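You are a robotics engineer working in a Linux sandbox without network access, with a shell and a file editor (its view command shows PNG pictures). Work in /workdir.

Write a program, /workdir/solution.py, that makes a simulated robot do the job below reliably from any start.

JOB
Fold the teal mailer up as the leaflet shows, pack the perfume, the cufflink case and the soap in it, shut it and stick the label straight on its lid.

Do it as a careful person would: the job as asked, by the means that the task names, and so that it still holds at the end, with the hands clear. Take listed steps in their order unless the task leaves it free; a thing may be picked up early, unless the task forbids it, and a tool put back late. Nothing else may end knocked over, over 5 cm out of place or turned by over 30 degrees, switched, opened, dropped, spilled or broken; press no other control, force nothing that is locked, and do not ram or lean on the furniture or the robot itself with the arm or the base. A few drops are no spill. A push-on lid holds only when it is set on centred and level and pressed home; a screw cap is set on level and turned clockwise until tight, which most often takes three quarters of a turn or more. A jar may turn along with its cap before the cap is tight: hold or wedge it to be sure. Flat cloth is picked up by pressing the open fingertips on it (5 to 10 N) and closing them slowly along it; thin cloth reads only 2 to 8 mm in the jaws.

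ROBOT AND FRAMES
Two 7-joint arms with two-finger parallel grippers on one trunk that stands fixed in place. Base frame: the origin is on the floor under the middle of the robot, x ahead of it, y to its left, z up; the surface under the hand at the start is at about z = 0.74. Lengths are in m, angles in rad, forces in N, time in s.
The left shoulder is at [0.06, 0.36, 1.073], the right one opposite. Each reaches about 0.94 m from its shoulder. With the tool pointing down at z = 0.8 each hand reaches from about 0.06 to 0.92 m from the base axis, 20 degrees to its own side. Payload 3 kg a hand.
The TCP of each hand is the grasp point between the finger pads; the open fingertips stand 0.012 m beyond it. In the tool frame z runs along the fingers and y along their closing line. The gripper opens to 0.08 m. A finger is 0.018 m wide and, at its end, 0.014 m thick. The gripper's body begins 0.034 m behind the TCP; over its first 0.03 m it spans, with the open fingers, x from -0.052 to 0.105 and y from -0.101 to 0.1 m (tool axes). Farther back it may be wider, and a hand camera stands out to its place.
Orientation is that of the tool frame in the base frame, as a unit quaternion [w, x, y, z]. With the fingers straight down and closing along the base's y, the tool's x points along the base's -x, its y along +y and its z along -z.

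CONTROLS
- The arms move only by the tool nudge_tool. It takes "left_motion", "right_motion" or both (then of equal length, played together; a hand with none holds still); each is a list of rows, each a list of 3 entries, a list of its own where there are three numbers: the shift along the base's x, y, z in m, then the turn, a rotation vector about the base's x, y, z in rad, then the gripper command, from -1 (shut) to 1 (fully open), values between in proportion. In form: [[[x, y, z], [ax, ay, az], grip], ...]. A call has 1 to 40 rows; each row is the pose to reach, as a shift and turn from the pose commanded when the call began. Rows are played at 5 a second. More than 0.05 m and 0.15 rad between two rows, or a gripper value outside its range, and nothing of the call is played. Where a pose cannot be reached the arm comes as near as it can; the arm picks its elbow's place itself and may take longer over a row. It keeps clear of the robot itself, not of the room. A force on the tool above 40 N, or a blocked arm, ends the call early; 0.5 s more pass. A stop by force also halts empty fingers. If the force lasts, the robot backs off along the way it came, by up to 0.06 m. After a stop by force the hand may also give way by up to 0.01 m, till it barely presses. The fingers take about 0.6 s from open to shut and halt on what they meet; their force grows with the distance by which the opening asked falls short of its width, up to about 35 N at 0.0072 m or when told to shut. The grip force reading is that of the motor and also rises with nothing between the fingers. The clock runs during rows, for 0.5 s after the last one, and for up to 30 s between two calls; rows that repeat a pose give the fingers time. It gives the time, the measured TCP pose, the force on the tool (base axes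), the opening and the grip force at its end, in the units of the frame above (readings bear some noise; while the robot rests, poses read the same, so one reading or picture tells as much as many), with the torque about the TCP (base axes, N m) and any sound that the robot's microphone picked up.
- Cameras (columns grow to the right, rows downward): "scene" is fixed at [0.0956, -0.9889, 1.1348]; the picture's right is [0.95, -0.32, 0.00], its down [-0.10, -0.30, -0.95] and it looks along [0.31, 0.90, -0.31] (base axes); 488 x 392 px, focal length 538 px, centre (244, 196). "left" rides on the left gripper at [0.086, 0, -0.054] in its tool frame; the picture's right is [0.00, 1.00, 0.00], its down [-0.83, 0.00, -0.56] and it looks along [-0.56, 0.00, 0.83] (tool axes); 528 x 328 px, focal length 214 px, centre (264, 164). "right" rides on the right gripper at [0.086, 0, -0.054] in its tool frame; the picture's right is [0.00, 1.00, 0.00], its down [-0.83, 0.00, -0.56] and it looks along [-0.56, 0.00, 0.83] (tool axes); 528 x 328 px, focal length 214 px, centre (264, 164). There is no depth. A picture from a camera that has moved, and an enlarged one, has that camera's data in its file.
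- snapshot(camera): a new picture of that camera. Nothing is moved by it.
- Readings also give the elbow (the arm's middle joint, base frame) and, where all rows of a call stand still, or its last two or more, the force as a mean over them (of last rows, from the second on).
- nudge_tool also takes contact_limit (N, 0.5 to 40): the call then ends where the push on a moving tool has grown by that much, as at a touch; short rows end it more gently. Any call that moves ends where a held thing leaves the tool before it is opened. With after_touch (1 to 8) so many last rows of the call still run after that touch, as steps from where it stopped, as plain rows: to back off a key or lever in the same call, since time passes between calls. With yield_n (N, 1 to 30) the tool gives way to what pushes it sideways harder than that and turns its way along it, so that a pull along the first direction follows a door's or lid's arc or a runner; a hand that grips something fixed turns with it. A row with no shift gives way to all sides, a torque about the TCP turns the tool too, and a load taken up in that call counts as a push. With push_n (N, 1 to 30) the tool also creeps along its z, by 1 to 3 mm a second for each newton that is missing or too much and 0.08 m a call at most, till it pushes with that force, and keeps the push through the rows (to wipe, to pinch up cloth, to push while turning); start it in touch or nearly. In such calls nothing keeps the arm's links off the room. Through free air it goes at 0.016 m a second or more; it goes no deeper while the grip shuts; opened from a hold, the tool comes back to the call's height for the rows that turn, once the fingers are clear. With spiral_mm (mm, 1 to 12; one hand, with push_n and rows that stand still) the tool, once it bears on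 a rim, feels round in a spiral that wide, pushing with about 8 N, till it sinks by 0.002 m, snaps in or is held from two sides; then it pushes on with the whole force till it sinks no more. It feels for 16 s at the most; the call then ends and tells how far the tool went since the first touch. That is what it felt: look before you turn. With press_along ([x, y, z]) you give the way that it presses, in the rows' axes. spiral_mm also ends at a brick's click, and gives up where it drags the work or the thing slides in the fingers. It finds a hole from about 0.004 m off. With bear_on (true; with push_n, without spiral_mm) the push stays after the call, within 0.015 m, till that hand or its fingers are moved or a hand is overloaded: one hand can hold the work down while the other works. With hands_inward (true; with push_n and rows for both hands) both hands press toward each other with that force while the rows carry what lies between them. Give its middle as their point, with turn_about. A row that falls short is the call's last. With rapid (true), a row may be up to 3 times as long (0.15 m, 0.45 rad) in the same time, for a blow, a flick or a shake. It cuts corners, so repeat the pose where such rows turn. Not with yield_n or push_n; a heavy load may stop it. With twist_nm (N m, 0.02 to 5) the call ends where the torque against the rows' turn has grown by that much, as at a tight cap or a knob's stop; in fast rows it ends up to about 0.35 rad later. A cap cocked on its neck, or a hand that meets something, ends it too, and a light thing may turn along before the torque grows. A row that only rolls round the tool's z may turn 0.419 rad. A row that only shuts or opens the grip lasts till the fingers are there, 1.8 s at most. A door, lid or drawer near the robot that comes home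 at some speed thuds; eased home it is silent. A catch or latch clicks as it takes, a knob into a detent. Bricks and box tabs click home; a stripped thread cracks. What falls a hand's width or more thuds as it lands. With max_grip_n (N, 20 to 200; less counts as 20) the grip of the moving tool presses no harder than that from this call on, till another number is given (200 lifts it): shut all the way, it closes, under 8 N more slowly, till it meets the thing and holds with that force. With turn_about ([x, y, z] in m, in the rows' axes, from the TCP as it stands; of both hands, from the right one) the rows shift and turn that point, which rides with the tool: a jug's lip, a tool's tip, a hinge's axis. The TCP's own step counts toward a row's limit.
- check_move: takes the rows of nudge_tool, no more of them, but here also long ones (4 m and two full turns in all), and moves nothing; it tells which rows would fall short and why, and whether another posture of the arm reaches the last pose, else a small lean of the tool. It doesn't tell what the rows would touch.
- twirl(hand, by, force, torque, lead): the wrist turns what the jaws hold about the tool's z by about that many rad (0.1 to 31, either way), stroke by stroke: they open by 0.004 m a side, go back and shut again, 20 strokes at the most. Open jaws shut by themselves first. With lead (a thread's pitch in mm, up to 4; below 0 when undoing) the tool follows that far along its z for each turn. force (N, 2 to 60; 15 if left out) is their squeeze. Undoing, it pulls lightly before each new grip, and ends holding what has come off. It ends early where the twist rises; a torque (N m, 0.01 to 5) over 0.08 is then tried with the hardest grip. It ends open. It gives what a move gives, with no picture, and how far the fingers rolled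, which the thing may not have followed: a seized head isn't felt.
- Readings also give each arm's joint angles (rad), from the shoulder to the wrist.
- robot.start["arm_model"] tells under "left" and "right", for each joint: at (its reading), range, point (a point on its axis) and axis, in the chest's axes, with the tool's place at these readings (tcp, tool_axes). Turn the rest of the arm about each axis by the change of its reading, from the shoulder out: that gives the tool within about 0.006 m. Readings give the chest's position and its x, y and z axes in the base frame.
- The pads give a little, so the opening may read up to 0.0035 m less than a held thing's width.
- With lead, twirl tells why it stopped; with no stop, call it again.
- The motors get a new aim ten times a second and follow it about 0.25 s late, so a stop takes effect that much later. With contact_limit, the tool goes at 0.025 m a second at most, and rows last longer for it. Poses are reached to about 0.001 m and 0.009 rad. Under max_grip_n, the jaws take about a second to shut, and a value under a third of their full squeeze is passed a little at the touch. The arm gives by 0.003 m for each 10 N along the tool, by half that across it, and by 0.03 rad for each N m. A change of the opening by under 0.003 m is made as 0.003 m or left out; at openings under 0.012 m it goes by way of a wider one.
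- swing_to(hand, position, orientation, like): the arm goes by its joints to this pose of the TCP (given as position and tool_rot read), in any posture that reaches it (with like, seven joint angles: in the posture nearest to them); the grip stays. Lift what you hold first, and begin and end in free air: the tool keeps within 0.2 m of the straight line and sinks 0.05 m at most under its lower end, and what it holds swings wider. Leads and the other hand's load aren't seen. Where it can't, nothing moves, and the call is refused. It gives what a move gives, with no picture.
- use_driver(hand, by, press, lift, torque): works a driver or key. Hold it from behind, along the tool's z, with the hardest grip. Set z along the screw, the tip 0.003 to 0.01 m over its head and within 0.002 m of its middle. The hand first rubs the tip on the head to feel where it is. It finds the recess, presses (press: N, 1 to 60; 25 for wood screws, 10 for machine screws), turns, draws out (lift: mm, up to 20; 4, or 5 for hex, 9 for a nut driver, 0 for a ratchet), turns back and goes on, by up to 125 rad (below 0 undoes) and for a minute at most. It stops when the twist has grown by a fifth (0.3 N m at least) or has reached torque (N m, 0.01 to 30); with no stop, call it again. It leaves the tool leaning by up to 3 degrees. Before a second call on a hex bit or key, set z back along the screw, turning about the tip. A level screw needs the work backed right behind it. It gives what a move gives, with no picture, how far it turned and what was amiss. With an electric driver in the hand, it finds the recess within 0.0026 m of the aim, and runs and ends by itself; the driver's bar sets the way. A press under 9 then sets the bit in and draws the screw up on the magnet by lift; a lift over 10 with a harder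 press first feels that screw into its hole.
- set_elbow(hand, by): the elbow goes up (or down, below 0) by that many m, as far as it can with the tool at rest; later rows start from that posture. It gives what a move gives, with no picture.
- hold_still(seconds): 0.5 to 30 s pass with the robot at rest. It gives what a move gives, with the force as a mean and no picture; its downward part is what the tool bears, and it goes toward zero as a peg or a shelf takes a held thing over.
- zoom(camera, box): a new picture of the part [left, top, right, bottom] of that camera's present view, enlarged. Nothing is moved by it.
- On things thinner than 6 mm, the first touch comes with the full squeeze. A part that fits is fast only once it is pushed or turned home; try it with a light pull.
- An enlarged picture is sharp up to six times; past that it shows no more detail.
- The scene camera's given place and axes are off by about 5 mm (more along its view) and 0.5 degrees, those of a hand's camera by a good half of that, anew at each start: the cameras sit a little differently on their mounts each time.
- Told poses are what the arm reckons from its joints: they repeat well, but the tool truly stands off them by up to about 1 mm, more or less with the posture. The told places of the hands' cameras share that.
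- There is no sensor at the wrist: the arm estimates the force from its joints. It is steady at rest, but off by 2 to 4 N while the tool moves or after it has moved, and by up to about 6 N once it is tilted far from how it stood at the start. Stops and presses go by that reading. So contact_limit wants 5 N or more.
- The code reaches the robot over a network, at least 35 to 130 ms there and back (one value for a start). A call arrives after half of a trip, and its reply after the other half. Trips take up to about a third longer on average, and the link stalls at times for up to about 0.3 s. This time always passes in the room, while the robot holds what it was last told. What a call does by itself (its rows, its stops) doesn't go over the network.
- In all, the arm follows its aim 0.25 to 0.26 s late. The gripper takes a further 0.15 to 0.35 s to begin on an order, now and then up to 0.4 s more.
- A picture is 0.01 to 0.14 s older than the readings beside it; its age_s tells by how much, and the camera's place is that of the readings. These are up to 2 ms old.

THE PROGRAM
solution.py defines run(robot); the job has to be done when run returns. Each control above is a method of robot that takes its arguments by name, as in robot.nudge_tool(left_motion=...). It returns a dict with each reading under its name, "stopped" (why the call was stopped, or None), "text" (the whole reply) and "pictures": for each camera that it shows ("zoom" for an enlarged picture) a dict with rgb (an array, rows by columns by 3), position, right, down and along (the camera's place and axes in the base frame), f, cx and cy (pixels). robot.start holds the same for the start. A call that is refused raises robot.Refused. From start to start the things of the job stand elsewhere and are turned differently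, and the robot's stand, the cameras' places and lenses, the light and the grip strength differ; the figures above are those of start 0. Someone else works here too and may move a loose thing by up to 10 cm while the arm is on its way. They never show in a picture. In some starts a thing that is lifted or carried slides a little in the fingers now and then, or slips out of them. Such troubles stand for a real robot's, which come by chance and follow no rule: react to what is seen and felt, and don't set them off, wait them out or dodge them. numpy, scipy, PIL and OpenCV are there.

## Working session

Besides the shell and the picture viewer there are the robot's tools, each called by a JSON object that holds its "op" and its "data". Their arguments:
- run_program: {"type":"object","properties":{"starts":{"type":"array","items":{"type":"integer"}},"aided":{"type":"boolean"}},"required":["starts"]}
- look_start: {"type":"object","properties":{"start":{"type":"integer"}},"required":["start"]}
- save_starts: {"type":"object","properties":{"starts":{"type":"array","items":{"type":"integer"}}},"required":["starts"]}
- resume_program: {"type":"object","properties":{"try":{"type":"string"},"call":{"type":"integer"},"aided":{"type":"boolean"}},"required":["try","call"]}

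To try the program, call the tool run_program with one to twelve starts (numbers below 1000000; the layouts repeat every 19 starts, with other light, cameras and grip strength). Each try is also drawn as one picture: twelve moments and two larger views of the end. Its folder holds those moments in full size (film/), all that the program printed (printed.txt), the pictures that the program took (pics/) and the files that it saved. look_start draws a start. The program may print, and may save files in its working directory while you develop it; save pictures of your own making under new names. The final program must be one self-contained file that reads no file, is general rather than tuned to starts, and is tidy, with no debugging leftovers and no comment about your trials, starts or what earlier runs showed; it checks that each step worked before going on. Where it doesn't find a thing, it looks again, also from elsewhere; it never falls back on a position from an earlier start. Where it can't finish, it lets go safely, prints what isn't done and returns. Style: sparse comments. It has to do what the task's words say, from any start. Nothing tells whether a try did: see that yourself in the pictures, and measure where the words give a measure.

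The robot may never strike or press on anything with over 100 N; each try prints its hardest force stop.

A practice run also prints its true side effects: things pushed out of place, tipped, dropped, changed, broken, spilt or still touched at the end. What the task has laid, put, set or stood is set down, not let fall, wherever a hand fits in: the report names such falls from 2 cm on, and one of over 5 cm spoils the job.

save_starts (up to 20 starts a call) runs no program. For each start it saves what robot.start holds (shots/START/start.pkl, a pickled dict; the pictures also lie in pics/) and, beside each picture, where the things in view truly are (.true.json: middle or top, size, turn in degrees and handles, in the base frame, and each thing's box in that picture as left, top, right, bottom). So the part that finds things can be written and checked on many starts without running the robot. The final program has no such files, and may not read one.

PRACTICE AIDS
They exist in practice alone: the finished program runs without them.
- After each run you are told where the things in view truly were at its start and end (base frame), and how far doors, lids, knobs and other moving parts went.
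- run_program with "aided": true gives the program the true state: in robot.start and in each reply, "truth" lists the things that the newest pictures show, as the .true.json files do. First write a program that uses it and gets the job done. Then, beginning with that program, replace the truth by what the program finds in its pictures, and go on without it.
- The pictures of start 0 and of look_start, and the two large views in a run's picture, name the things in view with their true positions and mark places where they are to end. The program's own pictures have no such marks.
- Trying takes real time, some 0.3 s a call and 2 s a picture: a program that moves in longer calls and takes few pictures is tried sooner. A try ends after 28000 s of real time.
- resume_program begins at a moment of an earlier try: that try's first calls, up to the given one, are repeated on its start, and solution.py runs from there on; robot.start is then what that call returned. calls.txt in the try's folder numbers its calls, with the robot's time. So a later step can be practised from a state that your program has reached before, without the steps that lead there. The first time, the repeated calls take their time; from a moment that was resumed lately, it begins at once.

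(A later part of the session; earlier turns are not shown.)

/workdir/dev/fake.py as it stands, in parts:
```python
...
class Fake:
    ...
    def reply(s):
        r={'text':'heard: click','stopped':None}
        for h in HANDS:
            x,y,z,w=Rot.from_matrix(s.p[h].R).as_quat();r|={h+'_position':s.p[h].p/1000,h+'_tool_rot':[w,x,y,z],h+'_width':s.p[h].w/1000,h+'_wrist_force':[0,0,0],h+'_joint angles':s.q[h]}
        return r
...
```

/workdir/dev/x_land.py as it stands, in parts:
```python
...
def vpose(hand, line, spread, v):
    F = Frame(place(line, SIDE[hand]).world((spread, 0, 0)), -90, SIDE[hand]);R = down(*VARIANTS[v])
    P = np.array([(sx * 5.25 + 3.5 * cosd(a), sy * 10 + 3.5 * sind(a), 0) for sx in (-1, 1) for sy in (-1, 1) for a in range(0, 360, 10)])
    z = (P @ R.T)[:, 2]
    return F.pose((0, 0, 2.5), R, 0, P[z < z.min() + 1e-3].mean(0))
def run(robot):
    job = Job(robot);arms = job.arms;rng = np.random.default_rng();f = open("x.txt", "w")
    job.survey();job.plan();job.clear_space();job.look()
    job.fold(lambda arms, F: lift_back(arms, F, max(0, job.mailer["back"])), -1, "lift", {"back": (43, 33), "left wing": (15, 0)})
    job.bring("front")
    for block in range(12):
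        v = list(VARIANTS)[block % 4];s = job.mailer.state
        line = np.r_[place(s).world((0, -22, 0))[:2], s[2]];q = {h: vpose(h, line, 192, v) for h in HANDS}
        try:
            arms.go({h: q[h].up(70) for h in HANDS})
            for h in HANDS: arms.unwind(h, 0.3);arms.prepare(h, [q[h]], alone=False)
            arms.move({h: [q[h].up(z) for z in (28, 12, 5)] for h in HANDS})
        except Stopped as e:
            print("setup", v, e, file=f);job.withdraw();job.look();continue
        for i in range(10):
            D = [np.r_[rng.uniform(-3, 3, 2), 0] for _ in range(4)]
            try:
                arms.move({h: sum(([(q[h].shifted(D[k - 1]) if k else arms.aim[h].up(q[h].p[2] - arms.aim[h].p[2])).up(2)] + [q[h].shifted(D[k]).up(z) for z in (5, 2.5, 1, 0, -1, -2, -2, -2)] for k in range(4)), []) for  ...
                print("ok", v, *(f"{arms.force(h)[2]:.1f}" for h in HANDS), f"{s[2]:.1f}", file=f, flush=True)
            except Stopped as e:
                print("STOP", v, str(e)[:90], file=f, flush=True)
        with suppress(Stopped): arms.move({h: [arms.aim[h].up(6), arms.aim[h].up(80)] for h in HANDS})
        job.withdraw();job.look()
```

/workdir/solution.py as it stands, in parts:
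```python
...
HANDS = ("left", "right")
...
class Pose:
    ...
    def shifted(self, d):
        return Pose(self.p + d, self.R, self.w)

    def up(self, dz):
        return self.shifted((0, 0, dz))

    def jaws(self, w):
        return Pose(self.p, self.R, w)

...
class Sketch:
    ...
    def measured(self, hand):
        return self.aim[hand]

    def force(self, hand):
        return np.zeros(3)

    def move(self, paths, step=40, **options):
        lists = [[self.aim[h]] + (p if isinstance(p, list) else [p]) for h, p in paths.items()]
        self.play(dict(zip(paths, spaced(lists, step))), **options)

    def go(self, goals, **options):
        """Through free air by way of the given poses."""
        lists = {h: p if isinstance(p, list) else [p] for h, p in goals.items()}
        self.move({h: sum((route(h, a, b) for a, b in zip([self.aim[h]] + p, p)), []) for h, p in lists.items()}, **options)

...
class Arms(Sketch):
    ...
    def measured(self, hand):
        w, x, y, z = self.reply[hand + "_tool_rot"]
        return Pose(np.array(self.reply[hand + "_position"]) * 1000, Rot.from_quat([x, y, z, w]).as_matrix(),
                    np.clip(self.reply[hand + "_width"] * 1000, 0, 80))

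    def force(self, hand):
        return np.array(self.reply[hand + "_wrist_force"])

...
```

{"op": "run_program", "data": {"starts": [143,142,145,146,141,144,139,136], "aided": true}}

```text
start 143: the program ran to its end; ended at 1266 s after 315 calls; force stops 0; side effects: none; picture: runs/091_start143/film.png
truly, at the start (base frame, m): teal mailer middle [0.519, -0.127, 0.741], turned -106.0 degrees; perfume middle [0.67, 0.195, 0.751], turned -120.0 degrees; teal mailer inside top [0.523, -0.128, 0.743], turned -106.0 degrees; cufflink case middle [0.512, 0.173, 0.75], turned -55.0 degrees; soap middle [0.465, 0.291, 0.749], turned -179.0 degrees; label middle [0.64, -0.405, 0.815], turned -120.0 degrees; teal mailer left inner wall middle [0.571, 0.054, 0.741], turned to 0.0 degrees (shut 90.0, open 0.0); teal mailer right outer wall middle [0.485, -0.243, 0.741], turned to -0.0 degrees (shut 90.0, open 0.0); teal mailer left wall top middle [0.562, 0.022, 0.741], turned to 0.0 degrees (shut 90.0, open 0.0); teal mailer right wall top middle [0.475, -0.276, 0.741], turned to 0.0 degrees (shut 90.0, open 0.0); teal mailer right front ear middle [0.402, -0.211, 0.741], turned to -0.0 degrees (shut 90.0, open 0.0); teal mailer right back ear middle [0.572, -0.261, 0.741], turned to 0.0 degrees (shut 90.0, open 0.0); teal mailer right inner wall middle [0.466, -0.308, 0.741], turned to 0.0 degrees (shut 90.0, open 0.0); teal mailer front wall middle [0.433, -0.102, 0.741], turned to 0.0 degrees (shut 90.0, open 0.0); teal mailer back wall middle [0.605, -0.152, 0.741], turned to -0.0 degrees (shut 90.0, open 0.0); teal mailer left outer wall middle [0.553, -0.01, 0.741], turned to -0.0 degrees (shut 90.0, open 0.0)
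truly, at the end (base frame, m): teal mailer middle [0.574, -0.003, 0.742], turned -91.0 degrees; perfume middle [0.72, 0.326, 0.751], turned -179.0 degrees; teal mailer inside top [0.578, -0.003, 0.743], turned -91.0 degrees; cufflink case middle [0.601, 0.345, 0.75], turned -91.0 degrees; soap middle [0.462, 0.388, 0.749], turned 90.0 degrees; label middle [0.64, -0.405, 0.815], turned -120.0 degrees; teal mailer right inner wall middle [0.57, -0.192, 0.742], turned to 0.0 degrees (shut 90.0, open 0.0); teal mailer right wall top middle [0.571, -0.158, 0.742], turned to -0.0 degrees (shut 90.0, open 0.0); teal mailer left wall top middle [0.577, 0.152, 0.742], turned to -0.0 degrees (shut 90.0, open 0.0); teal mailer left inner wall middle [0.578, 0.186, 0.742], turned to 0.0 degrees (shut 90.0, open 0.0); teal mailer right outer wall middle [0.571, -0.125, 0.742], turned to 0.0 degrees (shut 90.0, open 0.0); teal mailer left outer wall middle [0.576, 0.118, 0.742], turned to 0.0 degrees (shut 90.0, open 0.0); teal mailer left front ear middle [0.488, 0.112, 0.742], turned to 0.0 degrees (shut 90.0, open 0.0); teal mailer right front ear middle [0.483, -0.115, 0.742], turned to 0.0 degrees (shut 90.0, open 0.0); teal mailer right back ear middle [0.652, -0.118, 0.761], turned to 0.1 degrees (shut 90.0, open 0.0); teal mailer left back ear middle [0.657, 0.109, 0.761], turned to -0.0 degrees (shut 90.0, open 0.0)
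truly, parts that move: teal mailer left inner wall turns from 90 (shut) to 0 (open) degrees: 0 at the start, 0 to 0.1 on the way, 0 at the end; teal mailer right outer wall turns from 90 (shut) to 0 (open) degrees: -0 at the start, -0.2 to 0.1 on the way, 0 at the end; teal mailer left wall top turns from 90 (shut) to 0 (open) degrees: 0 at the start, 0 to 0.1 on the way, -0 at the end; teal mailer right wall top turns from 90 (shut) to 0 (open) degrees: 0 at the start, -0.2 to 0.1 on the way, -0 at the end; teal mailer right front ear turns from 90 (shut) to 0 (open) degrees: -0 at the start, -0 to -0 on the way, 0 at the end; teal mailer right back ear turns from 90 (shut) to 0 (open) degrees: 0 at the start, 0 to 0.1 on the way, 0.1 at the end; teal mailer right inner wall turns from 90 (shut) to 0 (open) degrees: 0 at the start, 0 to 0.3 on the way, 0 at the end; teal mailer front wall turns from 90 (shut) to 0 (open) degrees: 0 at the start, 0 to 0 on the way, 0 at the end

start 142: the program ran to its end; ended at 1263 s after 329 calls; force stops 0; side effects: none; picture: runs/091_start142/film.png
truly, at the start (base frame, m): teal mailer middle [0.521, 0.025, 0.741], turned -122.0 degrees; perfume middle [0.691, 0.272, 0.751], turned 139.0 degrees; teal mailer inside top [0.525, 0.022, 0.743], turned -122.0 degrees; cufflink case middle [0.472, 0.348, 0.75], turned -145.0 degrees; soap middle [0.726, 0.109, 0.749], turned -31.0 degrees; label middle [0.534, -0.399, 0.815], turned -60.0 degrees; teal mailer right lid wing middle [0.62, -0.156, 0.741], turned to 0.0 degrees (shut 90.0, open 0.0); teal mailer right back ear middle [0.537, -0.118, 0.741], turned to 0.0 degrees (shut 90.0, open 0.0); teal mailer lid middle [0.672, -0.069, 0.741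], turned to -0.0 degrees (shut 90.0, open 0.0); teal mailer back wall middle [0.598, -0.023, 0.741], turned to -0.0 degrees (shut 90.0, open 0.0); teal mailer left front ear middle [0.506, 0.168, 0.741], turned to -0.0 degrees (shut 90.0, open 0.0); teal mailer right outer wall middle [0.458, -0.079, 0.741], turned to -0.0 degrees (shut 90.0, open 0.0); teal mailer tuck flap middle [0.744, -0.113, 0.741], turned to -0.0 degrees (shut 90.0, open 0.0); label feeder middle [0.569, -0.378, 0.777], turned -60.0 degrees; teal mailer left inner wall middle [0.621, 0.185, 0.741], turned to 0.0 degrees (shut 90.0, open 0.0); teal mailer left wall top middle [0.603, 0.157, 0.741], turned to 0.0 degrees (shut 90.0, open 0.0)
truly, at the end (base frame, m): teal mailer middle [0.521, 0.004, 0.742], turned -91.0 degrees; perfume middle [0.694, 0.358, 0.751], turned -180.0 degrees; teal mailer inside top [0.525, 0.003, 0.743], turned -91.0 degrees; cufflink case middle [0.472, 0.348, 0.75], turned -145.0 degrees; soap middle [0.574, 0.377, 0.749], turned -90.0 degrees; label middle [0.534, -0.399, 0.815], turned -60.0 degrees; teal mailer right inner wall middle [0.52, -0.185, 0.742], turned to 0.0 degrees (shut 90.0, open 0.0); teal mailer right wall top middle [0.52, -0.152, 0.742], turned to -0.0 degrees (shut 90.0, open 0.0); teal mailer left wall top middle [0.523, 0.159, 0.742], turned to -0.0 degrees (shut 90.0, open 0.0); teal mailer left inner wall middle [0.523, 0.192, 0.742], turned to 0.0 degrees (shut 90.0, open 0.0); teal mailer right outer wall middle [0.52, -0.118, 0.742], turned to -0.0 degrees (shut 90.0, open 0.0); teal mailer left outer wall middle [0.522, 0.125, 0.742], turned to 0.0 degrees (shut 90.0, open 0.0); teal mailer left front ear middle [0.434, 0.118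, 0.742], turned to -0.0 degrees (shut 90.0, open 0.0); teal mailer right front ear middle [0.432, -0.109, 0.742], turned to 0.7 degrees (shut 90.0, open 0.0); teal mailer right back ear middle [0.6, -0.111, 0.761], turned to -0.0 degrees (shut 90.0, open 0.0); teal mailer left back ear middle [0.603, 0.116, 0.761], turned to 0.0 degrees (shut 90.0, open 0.0)
truly, parts that move: teal mailer right lid wing turns from 90 (shut) to 0 (open) degrees: 0 at the start, 0 to 0 on the way, -0 at the end; teal mailer right back ear turns from 90 (shut) to 0 (open) degrees: 0 at the start, 0 to 0 on the way, -0 at the end; teal mailer lid turns from 90 (shut) to 0 (open) degrees: -0 at the start, -0.4 to -0 on the way, -0.4 at the end; teal mailer back wall turns from 90 (shut) to 0 (open) degrees: -0 at the start, -0 to 102 on the way, 46.5 at the end; teal mailer left front ear turns from 90 (shut) to 0 (open) degrees: -0 at the start, -0 to -0 on the way, -0 at the end; teal mailer right outer wall turns from 90 (shut) to 0 (open) degrees: -0 at the start, -0 to 0.6 on the way, -0 at the end; teal mailer tuck flap turns from 90 (shut) to 0 (open) degrees: -0 at the start, -0 to -0 on the way, 0 at the end; teal mailer left inner wall turns from 90 (shut) to 0 (open) degrees: 0 at the start, 0 to 0.1 on the way, 0 at the end

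start 145: the program ran to its end; ended at 1219 s after 298 calls; force stops 0; side effects: none; picture: runs/091_start145/film.png
truly, at the start (base frame, m): teal mailer middle [0.519, 0.013, 0.741], turned -117.0 degrees; perfume middle [0.721, 0.167, 0.751], turned 149.0 degrees; teal mailer inside top [0.523, 0.011, 0.743], turned -117.0 degrees; cufflink case middle [0.647, 0.266, 0.75], turned 118.0 degrees; soap middle [0.458, 0.368, 0.749], turned 159.0 degrees; label middle [0.664, -0.324, 0.815], turned -97.0 degrees; teal mailer right lid wing middle [0.633, -0.158, 0.741], turned to 0.0 degrees (shut 90.0, open 0.0); teal mailer right back ear middle [0.547, -0.128, 0.741], turned to 0.0 degrees (shut 90.0, open 0.0); teal mailer lid middle [0.678, -0.067, 0.741], turned to -0.0 degrees (shut 90.0, open 0.0); teal mailer back wall middle [0.599, -0.027, 0.741], turned to -0.0 degrees (shut 90.0, open 0.0); teal mailer left front ear middle [0.491, 0.154, 0.741], turned to -0.0 degrees (shut 90.0, open 0.0); teal mailer left inner wall middle [0.604, 0.182, 0.741], turned to 0.0 degrees (shut 90.0, open 0.0); teal mailer tuck flap middle [0.753, -0.104, 0.741], turned to -0.0 degrees (shut 90.0, open 0.0); teal mailer left wall top middle [0.589, 0.152, 0.741], turned to 0.0 degrees (shut 90.0, open 0.0); teal mailer left outer wall middle [0.574, 0.122, 0.741], turned to -0.0 degrees (shut 90.0, open 0.0); label feeder middle [0.705, -0.33, 0.777], turned -97.0 degrees
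truly, at the end (base frame, m): teal mailer middle [0.573, 0.008, 0.742], turned -91.0 degrees; perfume middle [0.641, 0.351, 0.751], turned -180.0 degrees; teal mailer inside top [0.577, 0.008, 0.743], turned -91.0 degrees; cufflink case middle [0.72, 0.291, 0.75], turned 89.0 degrees; soap middle [0.458, 0.368, 0.749], turned 159.0 degrees; label middle [0.664, -0.324, 0.815], turned -97.0 degrees; teal mailer right inner wall middle [0.568, -0.181, 0.741], turned to 0.0 degrees (shut 90.0, open 0.0); teal mailer right wall top middle [0.569, -0.147, 0.742], turned to -0.0 degrees (shut 90.0, open 0.0); teal mailer left wall top middle [0.576, 0.163, 0.742], turned to -0.0 degrees (shut 90.0, open 0.0); teal mailer left inner wall middle [0.577, 0.197, 0.742], turned to 0.0 degrees (shut 90.0, open 0.0); teal mailer right outer wall middle [0.57, -0.113, 0.742], turned to -0.0 degrees (shut 90.0, open 0.0); teal mailer left outer wall middle [0.575, 0.129, 0.742], turned to 0.0 degrees (shut 90.0, open 0.0); teal mailer left front ear middle [0.487, 0.124, 0.742], turned to 0.0 degrees (shut 90.0, open 0.0); teal mailer right front ear middle [0.482, -0.103, 0.742], turned to 0.0 degrees (shut 90.0, open 0.0); teal mailer right back ear middle [0.65, -0.108, 0.761], turned to 0.0 degrees (shut 90.0, open 0.0); teal mailer left back ear middle [0.656, 0.12, 0.761], turned to -0.0 degrees (shut 90.0, open 0.0)
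truly, parts that move: teal mailer right lid wing turns from 90 (shut) to 0 (open) degrees: 0 at the start, 0 to 0 on the way, 0 at the end; teal mailer right back ear turns from 90 (shut) to 0 (open) degrees: 0 at the start, 0 to 0 on the way, 0 at the end; teal mailer lid turns from 90 (shut) to 0 (open) degrees: -0 at the start, -0 to 0.7 on the way, 0.7 at the end; teal mailer back wall turns from 90 (shut) to 0 (open) degrees: -0 at the start, -0 to 101.1 on the way, 46 at the end; teal mailer left front ear turns from 90 (shut) to 0 (open) degrees: -0 at the start, -0 to -0 on the way, 0 at the end; teal mailer left inner wall turns from 90 (shut) to 0 (open) degrees: 0 at the start, 0 to 0 on the way, 0 at the end; teal mailer tuck flap turns from 90 (shut) to 0 (open) degrees: -0 at the start, -0 to -0 on the way, 0 at the end; teal mailer left wall top turns from 90 (shut) to 0 (open) degrees: 0 at the start, 0 to 0.1 on the way, -0 at the end

start 146: the program ran to its end; ended at 1251 s after 310 calls; force stops 0; side effects: none; picture: runs/091_start146/film.png
truly, at the start (base frame, m): teal mailer middle [0.384, 0.046, 0.741], turned -105.0 degrees; perfume middle [0.35, 0.379, 0.751], turned -155.0 degrees; teal mailer inside top [0.387, 0.045, 0.743], turned -105.0 degrees; cufflink case middle [0.492, 0.363, 0.75], turned 98.0 degrees; soap middle [0.567, 0.214, 0.749], turned 152.0 degrees; label middle [0.528, -0.254, 0.815], turned -112.0 degrees; teal mailer right back ear middle [0.438, -0.086, 0.741], turned to 0.0 degrees (shut 90.0, open 0.0); teal mailer right lid wing middle [0.528, -0.099, 0.741], turned to 0.0 degrees (shut 90.0, open 0.0); teal mailer back wall middle [0.47, 0.023, 0.741], turned to -0.0 degrees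 (shut 90.0, open 0.0); teal mailer lid middle [0.555, -0.001, 0.741], turned to -0.0 degrees (shut 90.0, open 0.0); teal mailer right outer wall middle [0.351, -0.071, 0.741], turned to -0.0 degrees (shut 90.0, open 0.0); teal mailer right wall top middle [0.342, -0.103, 0.741], turned to 0.0 degrees (shut 90.0, open 0.0); teal mailer right inner wall middle [0.333, -0.135, 0.741], turned to 0.0 degrees (shut 90.0, open 0.0); teal mailer tuck flap middle [0.636, -0.023, 0.741], turned to -0.0 degrees (shut 90.0, open 0.0); label feeder middle [0.567, -0.269, 0.777], turned -112.0 degrees; teal mailer left inner wall middle [0.434, 0.228, 0.741], turned to 0.0 degrees (shut 90.0, open 0.0)
truly, at the end (base frame, m): teal mailer middle [0.44, 0.026, 0.742], turned -91.0 degrees; perfume middle [0.417, 0.43, 0.751], turned -180.0 degrees; teal mailer inside top [0.444, 0.026, 0.743], turned -91.0 degrees; cufflink case middle [0.537, 0.409, 0.75], turned 90.0 degrees; soap middle [0.617, 0.47, 0.749], turned 90.0 degrees; label middle [0.528, -0.254, 0.815], turned -112.0 degrees; teal mailer right wall top middle [0.438, -0.129, 0.742], turned to -0.0 degrees (shut 90.0, open 0.0); teal mailer right inner wall middle [0.438, -0.163, 0.742], turned to 0.0 degrees (shut 90.0, open 0.0); teal mailer left wall top middle [0.442, 0.181, 0.742], turned to -0.0 degrees (shut 90.0, open 0.0); teal mailer left inner wall middle [0.443, 0.215, 0.742], turned to 0.0 degrees (shut 90.0, open 0.0); teal mailer right outer wall middle [0.439, -0.096, 0.742], turned to 0.0 degrees (shut 90.0, open 0.0); teal mailer left outer wall middle [0.442, 0.147, 0.742], turned to 0.0 degrees (shut 90.0, open 0.0); teal mailer left front ear middle [0.354, 0.141, 0.742], turned to -0.0 degrees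 (shut 90.0, open 0.0); teal mailer right front ear middle [0.35, -0.086, 0.742], turned to 0.1 degrees (shut 90.0, open 0.0); teal mailer right back ear middle [0.519, -0.089, 0.761], turned to -0.0 degrees (shut 90.0, open 0.0); teal mailer left back ear middle [0.522, 0.138, 0.761], turned to 0.0 degrees (shut 90.0, open 0.0)
truly, parts that move: teal mailer right back ear turns from 90 (shut) to 0 (open) degrees: 0 at the start, 0 to 0 on the way, -0 at the end; teal mailer right lid wing turns from 90 (shut) to 0 (open) degrees: 0 at the start, 0 to 0 on the way, 0 at the end; teal mailer back wall turns from 90 (shut) to 0 (open) degrees: -0 at the start, -0 to 101.5 on the way, 46.3 at the end; teal mailer lid turns from 90 (shut) to 0 (open) degrees: -0 at the start, -0.1 to 1.1 on the way, 1.1 at the end; teal mailer right outer wall turns from 90 (shut) to 0 (open) degrees: -0 at the start, -0 to -0 on the way, 0 at the end; teal mailer right wall top turns from 90 (shut) to 0 (open) degrees: 0 at the start, 0 to 0.1 on the way, -0 at the end; teal mailer right inner wall turns from 90 (shut) to 0 (open) degrees: 0 at the start, 0 to 0 on the way, 0 at the end; teal mailer tuck flap turns from 90 (shut) to 0 (open) degrees: -0 at the start, -0 to -0 on the way, 0 at the end

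start 141: the program ran to its end; ended at 1267 s after 315 calls; force stops 0; side effects: none; picture: runs/091_start141/film.png
truly, at the start (base frame, m): teal mailer middle [0.363, -0.012, 0.741], turned -117.0 degrees; perfume middle [0.469, 0.31, 0.751], turned 180.0 degrees; teal mailer inside top [0.367, -0.014, 0.743], turned -117.0 degrees; cufflink case middle [0.588, 0.132, 0.75], turned -137.0 degrees; soap middle [0.365, 0.348, 0.749], turned 104.0 degrees; label middle [0.562, -0.42, 0.815], turned -88.0 degrees; leaflet middle [0.76, 0.195, 0.873], turned -98.0 degrees; teal mailer tuck flap middle [0.597, -0.13, 0.741], turned to -0.0 degrees (shut 90.0, open 0.0); teal mailer lid middle [0.521, -0.092, 0.741], turned to -0.0 degrees (shut 90.0, open 0.0); teal mailer right lid wing middle [0.476, -0.184, 0.741], turned to 0.0 degrees (shut 90.0, open 0.0); teal mailer left inner wall middle [0.448, 0.156, 0.741], turned to 0.0 degrees (shut 90.0, open 0.0); teal mailer left lid wing middle [0.568, -0.001, 0.741], turned to 0.0 degrees (shut 90.0, open 0.0); teal mailer back wall middle [0.443, -0.053, 0.741], turned to -0.0 degrees (shut 90.0, open 0.0); teal mailer left wall top middle [0.433, 0.126, 0.741], turned to 0.0 degrees (shut 90.0, open 0.0); teal mailer right back ear middle [0.391, -0.153, 0.741], turned to 0.0 degrees (shut 90.0, open 0.0); teal mailer left outer wall middle [0.418, 0.096, 0.741], turned to -0.0 degrees (shut 90.0, open 0.0)
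truly, at the end (base frame, m): teal mailer middle [0.489, 0.001, 0.742], turned -92.0 degrees; perfume middle [0.515, 0.386, 0.751], turned -179.0 degrees; teal mailer inside top [0.493, 0.001, 0.743], turned -92.0 degrees; cufflink case middle [0.616, 0.465, 0.75], turned -90.0 degrees; soap middle [0.414, 0.406, 0.749], turned 90.0 degrees; label middle [0.562, -0.42, 0.815], turned -88.0 degrees; teal mailer right inner wall middle [0.481, -0.188, 0.742], turned to 0.0 degrees (shut 90.0, open 0.0); teal mailer right wall top middle [0.483, -0.154, 0.742], turned to -0.0 degrees (shut 90.0, open 0.0); teal mailer left wall top middle [0.495, 0.156, 0.742], turned to -0.0 degrees (shut 90.0, open 0.0); teal mailer left inner wall middle [0.496, 0.189, 0.742], turned to 0.0 degrees (shut 90.0, open 0.0); teal mailer right outer wall middle [0.484, -0.121, 0.742], turned to 0.0 degrees (shut 90.0, open 0.0); teal mailer left front ear middle [0.405, 0.118, 0.742], turned to -0.0 degrees (shut 90.0, open 0.0); teal mailer left outer wall middle [0.494, 0.122, 0.742], turned to -0.0 degrees (shut 90.0, open 0.0); teal mailer right front ear middle [0.396, -0.109, 0.742], turned to 0.1 degrees (shut 90.0, open 0.0); teal mailer right back ear middle [0.565, -0.116, 0.761], turned to 0.0 degrees (shut 90.0, open 0.0); teal mailer right lid wing middle [0.633, -0.107, 0.821], turned to 0.0 degrees (shut 90.0, open 0.0)
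truly, parts that move: teal mailer tuck flap turns from 90 (shut) to 0 (open) degrees: -0 at the start, -0 to 0.1 on the way, 0.1 at the end; teal mailer lid turns from 90 (shut) to 0 (open) degrees: -0 at the start, -0.3 to 1.9 on the way, 1.9 at the end; teal mailer right lid wing turns from 90 (shut) to 0 (open) degrees: 0 at the start, 0 to 0 on the way, 0 at the end; teal mailer left inner wall turns from 90 (shut) to 0 (open) degrees: 0 at the start, 0 to 0.1 on the way, 0 at the end; teal mailer left lid wing turns from 90 (shut) to 0 (open) degrees: 0 at the start, -14.4 to 54 on the way, 8 at the end; teal mailer back wall turns from 90 (shut) to 0 (open) degrees: -0 at the start, -0 to 100.6 on the way, 46 at the end; teal mailer left wall top turns from 90 (shut) to 0 (open) degrees: 0 at the start, -0.1 to 0 on the way, -0 at the end; teal mailer right back ear turns from 90 (shut) to 0 (open) degrees: 0 at the start, 0 to 0 on the way, 0 at the end

start 144: the program ran to its end; ended at 1259 s after 309 calls; force stops 0; side effects: none; picture: runs/091_start144/film.png
truly, at the start (base frame, m): teal mailer middle [0.422, 0.006, 0.741], turned -109.0 degrees; perfume middle [0.517, 0.285, 0.751], turned 5.0 degrees; teal mailer inside top [0.426, 0.005, 0.743], turned -109.0 degrees; cufflink case middle [0.402, 0.272, 0.75], turned 68.0 degrees; soap middle [0.607, 0.198, 0.749], turned 39.0 degrees; label middle [0.443, -0.446, 0.815], turned -89.0 degrees; teal mailer tuck flap middle [0.669, -0.08, 0.741], turned to -0.0 degrees (shut 90.0, open 0.0); teal mailer right lid wing middle [0.557, -0.149, 0.741], turned to 0.0 degrees (shut 90.0, open 0.0); teal mailer lid middle [0.59, -0.052, 0.741], turned to -0.0 degrees (shut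 90.0, open 0.0); teal mailer right back ear middle [0.468, -0.13, 0.741], turned to 0.0 degrees (shut 90.0, open 0.0); teal mailer back wall middle [0.507, -0.023, 0.741], turned to -0.0 degrees (shut 90.0, open 0.0); teal mailer left inner wall middle [0.485, 0.184, 0.741], turned to 0.0 degrees (shut 90.0, open 0.0); teal mailer left lid wing middle [0.624, 0.044, 0.741], turned to 0.0 degrees (shut 90.0, open 0.0); teal mailer left wall top middle [0.474, 0.153, 0.741], turned to 0.0 degrees (shut 90.0, open 0.0); teal mailer left outer wall middle [0.463, 0.121, 0.741], turned to -0.0 degrees (shut 90.0, open 0.0); teal mailer left back ear middle [0.543, 0.084, 0.741], turned to 0.0 degrees (shut 90.0, open 0.0)
truly, at the end (base frame, m): teal mailer middle [0.485, 0.007, 0.742], turned -89.0 degrees; perfume middle [0.52, 0.367, 0.751], turned 1.0 degrees; teal mailer inside top [0.489, 0.007, 0.743], turned -89.0 degrees; cufflink case middle [0.421, 0.406, 0.75], turned 90.0 degrees; soap middle [0.601, 0.426, 0.749], turned 90.0 degrees; label middle [0.443, -0.446, 0.815], turned -89.0 degrees; teal mailer left wall top middle [0.482, 0.163, 0.742], turned to -0.0 degrees (shut 90.0, open 0.0); teal mailer right wall top middle [0.487, -0.148, 0.742], turned to -0.0 degrees (shut 90.0, open 0.0); teal mailer left inner wall middle [0.482, 0.196, 0.742], turned to 0.0 degrees (shut 90.0, open 0.0); teal mailer right inner wall middle [0.487, -0.181, 0.742], turned to 0.0 degrees (shut 90.0, open 0.0); teal mailer left outer wall middle [0.483, 0.129, 0.742], turned to 0.0 degrees (shut 90.0, open 0.0); teal mailer right outer wall middle [0.486, -0.114, 0.742], turned to -0.0 degrees (shut 90.0, open 0.0); teal mailer right front ear middle [0.398, -0.108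, 0.742], turned to 0.4 degrees (shut 90.0, open 0.0); teal mailer left front ear middle [0.395, 0.12, 0.742], turned to -0.0 degrees (shut 90.0, open 0.0); teal mailer left back ear middle [0.563, 0.122, 0.761], turned to -0.0 degrees (shut 90.0, open 0.0); teal mailer left lid wing middle [0.628, 0.111, 0.824], turned to 8.2 degrees (shut 90.0, open 0.0)
truly, parts that move: teal mailer tuck flap turns from 90 (shut) to 0 (open) degrees: -0 at the start, -0 to -0 on the way, 0 at the end; teal mailer right lid wing turns from 90 (shut) to 0 (open) degrees: 0 at the start, 0 to 0 on the way, 0 at the end; teal mailer lid turns from 90 (shut) to 0 (open) degrees: -0 at the start, -0.1 to 1.2 on the way, 1.2 at the end; teal mailer right back ear turns from 90 (shut) to 0 (open) degrees: 0 at the start, 0 to 0 on the way, 0 at the end; teal mailer back wall turns from 90 (shut) to 0 (open) degrees: -0 at the start, -0 to 101 on the way, 46.2 at the end; teal mailer left inner wall turns from 90 (shut) to 0 (open) degrees: 0 at the start, 0 to 0.1 on the way, 0 at the end; teal mailer left lid wing turns from 90 (shut) to 0 (open) degrees: 0 at the start, -14.8 to 54.4 on the way, 8.2 at the end; teal mailer left wall top turns from 90 (shut) to 0 (open) degrees: 0 at the start, -0.1 to 0 on the way, -0 at the end

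start 139: the program ran to its end; ended at 1254 s after 305 calls; force stops 0; side effects: none; picture: runs/091_start139/film.png
truly, at the start (base frame, m): teal mailer middle [0.433, -0.085, 0.741], turned -94.0 degrees; perfume middle [0.56, 0.192, 0.751], turned -163.0 degrees; teal mailer inside top [0.437, -0.085, 0.743], turned -94.0 degrees; cufflink case middle [0.374, 0.243, 0.75], turned 105.0 degrees; soap middle [0.468, 0.248, 0.749], turned 98.0 degrees; label middle [0.567, -0.399, 0.815], turned -77.0 degrees; teal mailer right lid wing middle [0.604, -0.198, 0.741], turned to 0.0 degrees (shut 90.0, open 0.0); teal mailer right back ear middle [0.513, -0.204, 0.741], turned to 0.0 degrees (shut 90.0, open 0.0); teal mailer left inner wall middle [0.446, 0.104, 0.741], turned to 0.0 degrees (shut 90.0, open 0.0); teal mailer left wall top middle [0.443, 0.071, 0.741], turned to 0.0 degrees (shut 90.0, open 0.0); label feeder middle [0.606, -0.389, 0.777], turned -77.0 degrees; teal mailer lid middle [0.61, -0.096, 0.741], turned to -0.0 degrees (shut 90.0, open 0.0); teal mailer back wall middle [0.522, -0.091, 0.741], turned to -0.0 degrees (shut 90.0, open 0.0); teal mailer left back ear middle [0.528, 0.023, 0.741], turned to 0.0 degrees (shut 90.0, open 0.0); teal mailer left outer wall middle [0.441, 0.037, 0.741], turned to -0.0 degrees (shut 90.0, open 0.0); leaflet middle [0.808, 0.16, 0.873], turned -77.0 degrees
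truly, at the end (base frame, m): teal mailer middle [0.447, -0.019, 0.742], turned -92.0 degrees; perfume middle [0.609, 0.411, 0.751], turned -180.0 degrees; teal mailer inside top [0.451, -0.019, 0.743], turned -92.0 degrees; cufflink case middle [0.51, 0.39, 0.75], turned 90.0 degrees; soap middle [0.429, 0.35, 0.749], turned 90.0 degrees; label middle [0.567, -0.399, 0.815], turned -77.0 degrees; teal mailer right inner wall middle [0.442, -0.207, 0.742], turned to 0.0 degrees (shut 90.0, open 0.0); teal mailer right wall top middle [0.443, -0.174, 0.742], turned to -0.0 degrees (shut 90.0, open 0.0); teal mailer left wall top middle [0.452, 0.137, 0.742], turned to -0.0 degrees (shut 90.0, open 0.0); teal mailer left inner wall middle [0.453, 0.17, 0.742], turned to 0.0 degrees (shut 90.0, open 0.0); teal mailer right outer wall middle [0.444, -0.14, 0.742], turned to -0.0 degrees (shut 90.0, open 0.0); teal mailer left front ear middle [0.363, 0.098, 0.742], turned to -0.0 degrees (shut 90.0, open 0.0); teal mailer left outer wall middle [0.451, 0.103, 0.742], turned to 0.0 degrees (shut 90.0, open 0.0); teal mailer right front ear middle [0.356, -0.13, 0.742], turned to 0.5 degrees (shut 90.0, open 0.0); teal mailer right back ear middle [0.524, -0.135, 0.762], turned to 0.0 degrees (shut 90.0, open 0.0); teal mailer right lid wing middle [0.589, -0.125, 0.825], turned to -0.0 degrees (shut 90.0, open 0.0)
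truly, parts that move: teal mailer right lid wing turns from 90 (shut) to 0 (open) degrees: 0 at the start, 0 to 0 on the way, -0 at the end; teal mailer right back ear turns from 90 (shut) to 0 (open) degrees: 0 at the start, 0 to 0 on the way, 0 at the end; teal mailer left inner wall turns from 90 (shut) to 0 (open) degrees: 0 at the start, 0 to 0 on the way, 0 at the end; teal mailer left wall top turns from 90 (shut) to 0 (open) degrees: 0 at the start, 0 to 0 on the way, -0 at the end; teal mailer lid turns from 90 (shut) to 0 (open) degrees: -0 at the start, -0.1 to -0 on the way, -0.1 at the end; teal mailer back wall turns from 90 (shut) to 0 (open) degrees: -0 at the start, -0 to 101.9 on the way, 46.8 at the end; teal mailer left back ear turns from 90 (shut) to 0 (open) degrees: 0 at the start, 0 to 0 on the way, -0 at the end; teal mailer left outer wall turns from 90 (shut) to 0 (open) degrees: -0 at the start, -0 to -0 on the way, 0 at the end

start 136: the program ran to its end; ended at 1332 s after 353 calls; force stops 1, the hardest at 40 N; side effects: none; picture: runs/091_start136/film.png
truly, at the start (base frame, m): teal mailer middle [0.467, -0.25, 0.741], turned -85.0 degrees; perfume middle [0.579, 0.01, 0.751], turned -45.0 degrees; teal mailer inside top [0.471, -0.25, 0.743], turned -85.0 degrees; cufflink case middle [0.489, 0.081, 0.75], turned 93.0 degrees; soap middle [0.517, 0.198, 0.749], turned -66.0 degrees; label middle [0.635, -0.427, 0.815], turned -89.0 degrees; teal mailer right wall top middle [0.481, -0.405, 0.741], turned to 0.0 degrees (shut 90.0, open 0.0); teal mailer right outer wall middle [0.478, -0.371, 0.741], turned to -0.0 degrees (shut 90.0, open 0.0); teal mailer right inner wall middle [0.485, -0.438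, 0.741], turned to 0.0 degrees (shut 90.0, open 0.0); leaflet middle [0.864, 0.036, 0.873], turned -84.0 degrees; teal mailer right front ear middle [0.39, -0.371, 0.741], turned to -0.0 degrees (shut 90.0, open 0.0); teal mailer right back ear middle [0.566, -0.355, 0.741], turned to 0.0 degrees (shut 90.0, open 0.0); label feeder middle [0.676, -0.426, 0.777], turned -89.0 degrees; teal mailer front wall middle [0.379, -0.258, 0.741], turned to 0.0 degrees (shut 90.0, open 0.0); teal mailer back wall middle [0.557, -0.242, 0.741], turned to -0.0 degrees (shut 90.0, open 0.0); teal mailer right lid wing middle [0.654, -0.336, 0.741], turned to 0.0 degrees (shut 90.0, open 0.0)
truly, at the end (base frame, m): teal mailer middle [0.481, -0.001, 0.742], turned -90.0 degrees; perfume middle [0.62, 0.33, 0.751], turned 0.0 degrees; teal mailer inside top [0.485, -0.001, 0.743], turned -90.0 degrees; cufflink case middle [0.42, 0.37, 0.75], turned 90.0 degrees; soap middle [0.52, 0.35, 0.749], turned -89.0 degrees; label middle [0.635, -0.427, 0.815], turned -89.0 degrees; teal mailer right wall top middle [0.48, -0.156, 0.742], turned to -0.0 degrees (shut 90.0, open 0.0); teal mailer right inner wall middle [0.48, -0.189, 0.742], turned to 0.0 degrees (shut 90.0, open 0.0); teal mailer left wall top middle [0.481, 0.155, 0.742], turned to -0.0 degrees (shut 90.0, open 0.0); teal mailer left inner wall middle [0.482, 0.188, 0.742], turned to 0.0 degrees (shut 90.0, open 0.0); teal mailer right outer wall middle [0.48, -0.122, 0.742], turned to 0.0 degrees (shut 90.0, open 0.0); teal mailer left outer wall middle [0.481, 0.121, 0.742], turned to 0.0 degrees (shut 90.0, open 0.0); teal mailer left front ear middle [0.393, 0.113, 0.742], turned to -0.0 degrees (shut 90.0, open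 0.0); teal mailer right front ear middle [0.392, -0.114, 0.742], turned to 0.4 degrees (shut 90.0, open 0.0); teal mailer right back ear middle [0.561, -0.115, 0.761], turned to 0.0 degrees (shut 90.0, open 0.0); teal mailer left back ear middle [0.562, 0.113, 0.761], turned to 0.0 degrees (shut 90.0, open 0.0)
truly, parts that move: teal mailer right wall top turns from 90 (shut) to 0 (open) degrees: 0 at the start, 0 to 0.1 on the way, -0 at the end; teal mailer right outer wall turns from 90 (shut) to 0 (open) degrees: -0 at the start, -0 to 0.3 on the way, 0 at the end; teal mailer right inner wall turns from 90 (shut) to 0 (open) degrees: 0 at the start, 0 to 0 on the way, 0 at the end; teal mailer right front ear turns from 90 (shut) to 0 (open) degrees: -0 at the start, -0 to 0.5 on the way, 0.4 at the end; teal mailer right back ear turns from 90 (shut) to 0 (open) degrees: 0 at the start, 0 to 0 on the way, 0 at the end; teal mailer front wall turns from 90 (shut) to 0 (open) degrees: 0 at the start, 0 to 1.3 on the way, 1 at the end; teal mailer back wall turns from 90 (shut) to 0 (open) degrees: -0 at the start, -0 to 101 on the way, 45.9 at the end; teal mailer right lid wing turns from 90 (shut) to 0 (open) degrees: 0 at the start, 0 to 0 on the way, 0 at the end
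```

```bash
cd /workdir && cp dev/final_v2.py solution.py; cat runs/091*/x.txt | awk '{k=$1" "$2; n[k]++; if($1=="ok"){a[k]+=$3;b[k]+=$4}} END{for(k in n) print k,n[k],a[k]/n[k],b[k]/n[k]}' | sort; grep -H "STOP\|setup" runs/091*/x.txt; for s in 143 142 145 146 141 144 139 136; do awk -v s=$s '{a+=$3;b+=$4;n++} END{print s,a/n,b/n}' runs/091_start$s/x.txt; done
```

```text
ok base 240 5.19625 5.11625
ok corner 240 4.50792 4.74125
ok lean22 240 5.0425 5.4225
ok yaw15 240 5.04583 5.11375
143 3.97167 4.095
142 4.67917 7.38
145 4.11667 4.5175
146 6.3625 4.02583
141 4.41833 4.065
144 4.43667 5.79417
139 6.15333 5.655
136 5.44667 5.255
```

```bash
cd /workdir; python3 - <<'E'
s=open('/workdir/dev/x_land.py').read()
s=s[:s.index('def run(robot)')]+'''def run(robot):
    arms = Arms(robot);rng = np.random.default_rng();f = open("x.txt", "w")
    line = np.array((425.0, -16, -91))
    for block in range(12):
        v = ("base", "corner", "yaw15")[block % 3];q = {h: vpose(h, line, 191, v) for h in HANDS}
        arms.go({h: q[h].up(20) for h in HANDS})
        arms.move({h: [q[h].up(z) for z in (12, 5)] for h in HANDS})
        for i in range(15):
            D = [np.r_[rng.uniform(-3, 3, 2), 0] for _ in range(4)]
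            try:
                arms.move({h: sum(([(q[h].shifted(D[k - 1]) if k else arms.aim[h].up(q[h].p[2] - arms.aim[h].p[2])).up(2)] + [q[h].shifted(D[k]).up(z) for z in (5, 2.5, 1, 0, -1, -2, -2, -2)] for k in range(4)), []) for h in HANDS})
                print("ok", v, *(f"{arms.force(h)[2]:.1f}" for h in HANDS), *(f"{arms.measured(h).p[2] - q[h].p[2]:.1f}" for h in HANDS), file=f, flush=True)
            except Stopped as e:
                print("STOP", v, str(e)[:90], arms.reply["time_s"], file=f, flush=True)
        arms.move({h: [arms.aim[h].up(6), arms.aim[h].up(20)] for h in HANDS})
'''
open('/workdir/dev/x_land2.py','w').write(s)
E
cat src/*.py dev/x_land2.py > solution.py
```

```text
(no output)
```

{"op": "resume_program", "data": {"try": "085_start143", "call": 92}}

```text
start 143: the program ran to its end; ended at 1607 s after 216 calls; force stops 1, the hardest at 221 N; side effects: none; picture: runs/092_start143/film.png
truly, at the start (base frame, m): teal mailer middle [0.519, -0.127, 0.741], turned -106.0 degrees; perfume middle [0.67, 0.195, 0.751], turned -120.0 degrees; teal mailer inside top [0.523, -0.128, 0.743], turned -106.0 degrees; cufflink case middle [0.512, 0.173, 0.75], turned -55.0 degrees; soap middle [0.465, 0.291, 0.749], turned -179.0 degrees; label middle [0.64, -0.405, 0.815], turned -120.0 degrees; teal mailer left inner wall middle [0.571, 0.054, 0.741], turned to 0.0 degrees (shut 90.0, open 0.0); teal mailer right outer wall middle [0.485, -0.243, 0.741], turned to -0.0 degrees (shut 90.0, open 0.0); teal mailer left wall top middle [0.562, 0.022, 0.741], turned to 0.0 degrees (shut 90.0, open 0.0); teal mailer right wall top middle [0.475, -0.276, 0.741], turned to 0.0 degrees (shut 90.0, open 0.0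); teal mailer right front ear middle [0.402, -0.211, 0.741], turned to -0.0 degrees (shut 90.0, open 0.0); teal mailer right back ear middle [0.572, -0.261, 0.741], turned to 0.0 degrees (shut 90.0, open 0.0); teal mailer right inner wall middle [0.466, -0.308, 0.741], turned to 0.0 degrees (shut 90.0, open 0.0); teal mailer front wall middle [0.433, -0.102, 0.741], turned to 0.0 degrees (shut 90.0, open 0.0); teal mailer back wall middle [0.605, -0.152, 0.741], turned to -0.0 degrees (shut 90.0, open 0.0); teal mailer left outer wall middle [0.553, -0.01, 0.741], turned to -0.0 degrees (shut 90.0, open 0.0)
truly, at the end (base frame, m): teal mailer middle [0.472, -0.034, 0.742], turned -92.0 degrees; teal mailer inside top [0.476, -0.035, 0.743], turned -92.0 degrees; cufflink case middle [0.6, 0.345, 0.75], turned -91.0 degrees; label middle [0.64, -0.405, 0.815], turned -120.0 degrees; teal mailer right inner wall middle [0.467, -0.223, 0.742], turned to 0.1 degrees (shut 90.0, open 0.0); teal mailer right wall top middle [0.468, -0.19, 0.742], turned to -0.0 degrees (shut 90.0, open 0.0); teal mailer left inner wall middle [0.478, 0.154, 0.742], turned to 0.0 degrees (shut 90.0, open 0.0); teal mailer right front ear middle [0.381, -0.146, 0.741], turned to 0.0 degrees (shut 90.0, open 0.0); teal mailer right outer wall middle [0.469, -0.156, 0.742], turned to 0.0 degrees (shut 90.0, open 0.0); teal mailer left wall top middle [0.477, 0.121, 0.742], turned to -0.0 degrees (shut 90.0, open 0.0); teal mailer left front ear middle [0.387, 0.082, 0.741], turned to 0.0 degrees (shut 90.0, open 0.0); teal mailer left outer wall middle [0.476, 0.087, 0.742], turned to -0.0 degrees (shut 90.0, open 0.0); teal mailer right back ear middle [0.55, -0.15, 0.761], turned to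 0.0 degrees (shut 90.0, open 0.0); teal mailer left back ear middle [0.556, 0.077, 0.761], turned to -0.1 degrees (shut 90.0, open 0.0); teal mailer front wall middle [0.383, -0.032, 0.741], turned to -0.0 degrees (shut 90.0, open 0.0); teal mailer right lid wing middle [0.618, -0.141, 0.821], turned to 0.0 degrees (shut 90.0, open 0.0)
truly, parts that move: teal mailer left inner wall turns from 90 (shut) to 0 (open) degrees: 0 at the start, 0 to 0.6 on the way, 0 at the end; teal mailer right outer wall turns from 90 (shut) to 0 (open) degrees: -0 at the start, -0 to -0 on the way, 0 at the end; teal mailer left wall top turns from 90 (shut) to 0 (open) degrees: 0 at the start, -0.7 to 0.1 on the way, -0 at the end; teal mailer right wall top turns from 90 (shut) to 0 (open) degrees: 0 at the start, -0.5 to 0.1 on the way, -0 at the end; teal mailer right front ear turns from 90 (shut) to 0 (open) degrees: -0 at the start, -0 to -0 on the way, 0 at the end; teal mailer right back ear turns from 90 (shut) to 0 (open) degrees: 0 at the start, 0 to 0.1 on the way, 0 at the end; teal mailer right inner wall turns from 90 (shut) to 0 (open) degrees: 0 at the start, 0 to 0.4 on the way, 0.1 at the end; teal mailer front wall turns from 90 (shut) to 0 (open) degrees: 0 at the start, 0 to 0 on the way, -0 at the end
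```

```bash
cd /workdir && cp dev/final_v2.py solution.py; cat runs/092*/x.txt | awk '{k=$1" "$2; n[k]++; if($1=="ok"){a[k]+=$3;b[k]+=$4;c[k]+=$5;d[k]+=$6}} END{for(k in n) print k,n[k],a[k]/n[k],b[k]/n[k],c[k]/n[k],d[k]/n[k]}' | sort; grep -n "STOP\|setup" runs/092*/x.txt
```

```text
STOP base 1 0 0 0 0
ok base 59 5.15593 4.90678 -0.079661 -0.332203
ok corner 60 5.01333 5.20167 -0.393333 -0.521667
ok yaw15 60 5.15 5.23833 -0.05 -0.361667
13:STOP base stopped in row 19 (left hand): the force on the tool passed its limit at 221 N (the readin 267.6
```

```bash
cd /workdir; sed 's/v = ("base", "corner", "yaw15")\[block % 3\]/v = "corner"/;s/range(12)/range(6)/' dev/x_land2.py > /tmp/x.py; cat src/*.py /tmp/x.py > solution.py
```

```text
(no output)
```

{"op": "resume_program", "data": {"try": "085_start143", "call": 92}}

```text
start 143: the program ran to its end; ended at 878 s after 108 calls; force stops 3, the hardest at 223 N; side effects: none; picture: runs/093_start143/film.png
truly, at the start (base frame, m): teal mailer middle [0.519, -0.127, 0.741], turned -106.0 degrees; perfume middle [0.67, 0.195, 0.751], turned -120.0 degrees; teal mailer inside top [0.523, -0.128, 0.743], turned -106.0 degrees; cufflink case middle [0.512, 0.173, 0.75], turned -55.0 degrees; soap middle [0.465, 0.291, 0.749], turned -179.0 degrees; label middle [0.64, -0.405, 0.815], turned -120.0 degrees; teal mailer left inner wall middle [0.571, 0.054, 0.741], turned to 0.0 degrees (shut 90.0, open 0.0); teal mailer right outer wall middle [0.485, -0.243, 0.741], turned to -0.0 degrees (shut 90.0, open 0.0); teal mailer left wall top middle [0.562, 0.022, 0.741], turned to 0.0 degrees (shut 90.0, open 0.0); teal mailer right wall top middle [0.475, -0.276, 0.741], turned to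 0.0 degrees (shut 90.0, open 0.0); teal mailer right front ear middle [0.402, -0.211, 0.741], turned to -0.0 degrees (shut 90.0, open 0.0); teal mailer right back ear middle [0.572, -0.261, 0.741], turned to 0.0 degrees (shut 90.0, open 0.0); teal mailer right inner wall middle [0.466, -0.308, 0.741], turned to 0.0 degrees (shut 90.0, open 0.0); teal mailer front wall middle [0.433, -0.102, 0.741], turned to 0.0 degrees (shut 90.0, open 0.0); teal mailer back wall middle [0.605, -0.152, 0.741], turned to -0.0 degrees (shut 90.0, open 0.0); teal mailer left outer wall middle [0.553, -0.01, 0.741], turned to -0.0 degrees (shut 90.0, open 0.0)
truly, at the end (base frame, m): teal mailer middle [0.455, -0.021, 0.742], turned -90.0 degrees; perfume middle [0.719, 0.326, 0.751], turned 180.0 degrees; teal mailer inside top [0.459, -0.021, 0.743], turned -90.0 degrees; cufflink case middle [0.6, 0.345, 0.75], turned -91.0 degrees; label middle [0.64, -0.405, 0.815], turned -120.0 degrees; teal mailer left inner wall middle [0.453, 0.167, 0.741], turned to 0.0 degrees (shut 90.0, open 0.0); teal mailer right inner wall middle [0.456, -0.21, 0.742], turned to 0.0 degrees (shut 90.0, open 0.0); teal mailer left wall top middle [0.454, 0.134, 0.742], turned to -0.0 degrees (shut 90.0, open 0.0); teal mailer right wall top middle [0.456, -0.177, 0.742], turned to -0.0 degrees (shut 90.0, open 0.0); teal mailer right outer wall middle [0.456, -0.143, 0.742], turned to 0.0 degrees (shut 90.0, open 0.0); teal mailer left outer wall middle [0.454, 0.1, 0.742], turned to -0.0 degrees (shut 90.0, open 0.0); teal mailer right front ear middle [0.367, -0.135, 0.741], turned to -0.0 degrees (shut 90.0, open 0.0); teal mailer left front ear middle [0.366, 0.092, 0.741], turned to -0.1 degrees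 (shut 90.0, open 0.0); teal mailer left back ear middle [0.535, 0.093, 0.76], turned to -0.3 degrees (shut 90.0, open 0.0); teal mailer right back ear middle [0.537, -0.134, 0.76], turned to -0.1 degrees (shut 90.0, open 0.0); teal mailer front wall middle [0.365, -0.022, 0.741], turned to -0.1 degrees (shut 90.0, open 0.0)
truly, parts that move: teal mailer left inner wall turns from 90 (shut) to 0 (open) degrees: 0 at the start, 0 to 0.7 on the way, 0 at the end; teal mailer right outer wall turns from 90 (shut) to 0 (open) degrees: -0 at the start, -0.2 to -0 on the way, 0 at the end; teal mailer left wall top turns from 90 (shut) to 0 (open) degrees: 0 at the start, -0.8 to 0.1 on the way, -0 at the end; teal mailer right wall top turns from 90 (shut) to 0 (open) degrees: 0 at the start, -0.3 to 0.1 on the way, -0 at the end; teal mailer right front ear turns from 90 (shut) to 0 (open) degrees: -0 at the start, -0 to -0 on the way, -0 at the end; teal mailer right back ear turns from 90 (shut) to 0 (open) degrees: 0 at the start, -0.1 to 0.1 on the way, -0.1 at the end; teal mailer right inner wall turns from 90 (shut) to 0 (open) degrees: 0 at the start, 0 to 0.3 on the way, 0 at the end; teal mailer front wall turns from 90 (shut) to 0 (open) degrees: 0 at the start, -0.1 to 0 on the way, -0.1 at the end
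```

```bash
cd /workdir && cp dev/final_v2.py solution.py; cat runs/093*/x.txt | awk '{k=$1" "$2; n[k]++; if($1=="ok"){a[k]+=$3;b[k]+=$4;c[k]+=$5;d[k]+=$6}} END{for(k in n) print k,n[k],a[k]/n[k],b[k]/n[k],c[k]/n[k],d[k]/n[k]}' | sort; grep -n "STOP\|setup" runs/093*/x.txt
```

```text
STOP corner 3 0 0 0 0
ok corner 87 4.63678 4.9046 -0.403448 -0.478161
37:STOP corner stopped in row 19 (left hand): the force on the tool passed its limit at 223 N (the readin 461.5
40:STOP corner stopped in row 29 (left hand): the force on the tool passed its limit at 179 N (the readin 483.4
64:STOP corner stopped in row 9 (left hand): the force on the tool passed its limit at 146 N (the reading 670.9
```

```bash
cd /workdir; cat > /tmp/x.py <<'E'


def run(robot):
    arms = Arms(robot);rng = np.random.default_rng();f = open("x.txt", "w")
    q0 = arms.aim["left"].up(-70).jaws(0);print(q0.p, file=f)
    arms.aim["right"] = arms.aim["right"].jaws(0)
    Z = {"old": (28, 12, 5, 2.5, 1, 0, -1, -1.5), "new": (28, 12, 6, 3.8, 2.6, 1.8, 1.1, 0.4, -0.3, -0.9, -1.5)}
    for i in range(100):
        v = ("old", "new")[i % 2];q = q0.shifted(np.r_[rng.uniform(-1, 1, 2), 0] * (i > 0))
        try:
            arms.move({"left": [arms.aim["left"].up(3), q.up(70)] + [q.up(z) for z in Z[v]]})
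            print("ok", v, f"{arms.force('left')[2]:.1f} {arms.measured('left').p[2] - q.p[2]:.1f}", file=f, flush=True)
        except Stopped as e:
            print("STOP", v, str(e)[:90], f"{arms.measured('left').p[2] - q.p[2]:.1f}", file=f, flush=True)
E
cat src/*.py /tmp/x.py > solution.py
```

```text
(no output)
```

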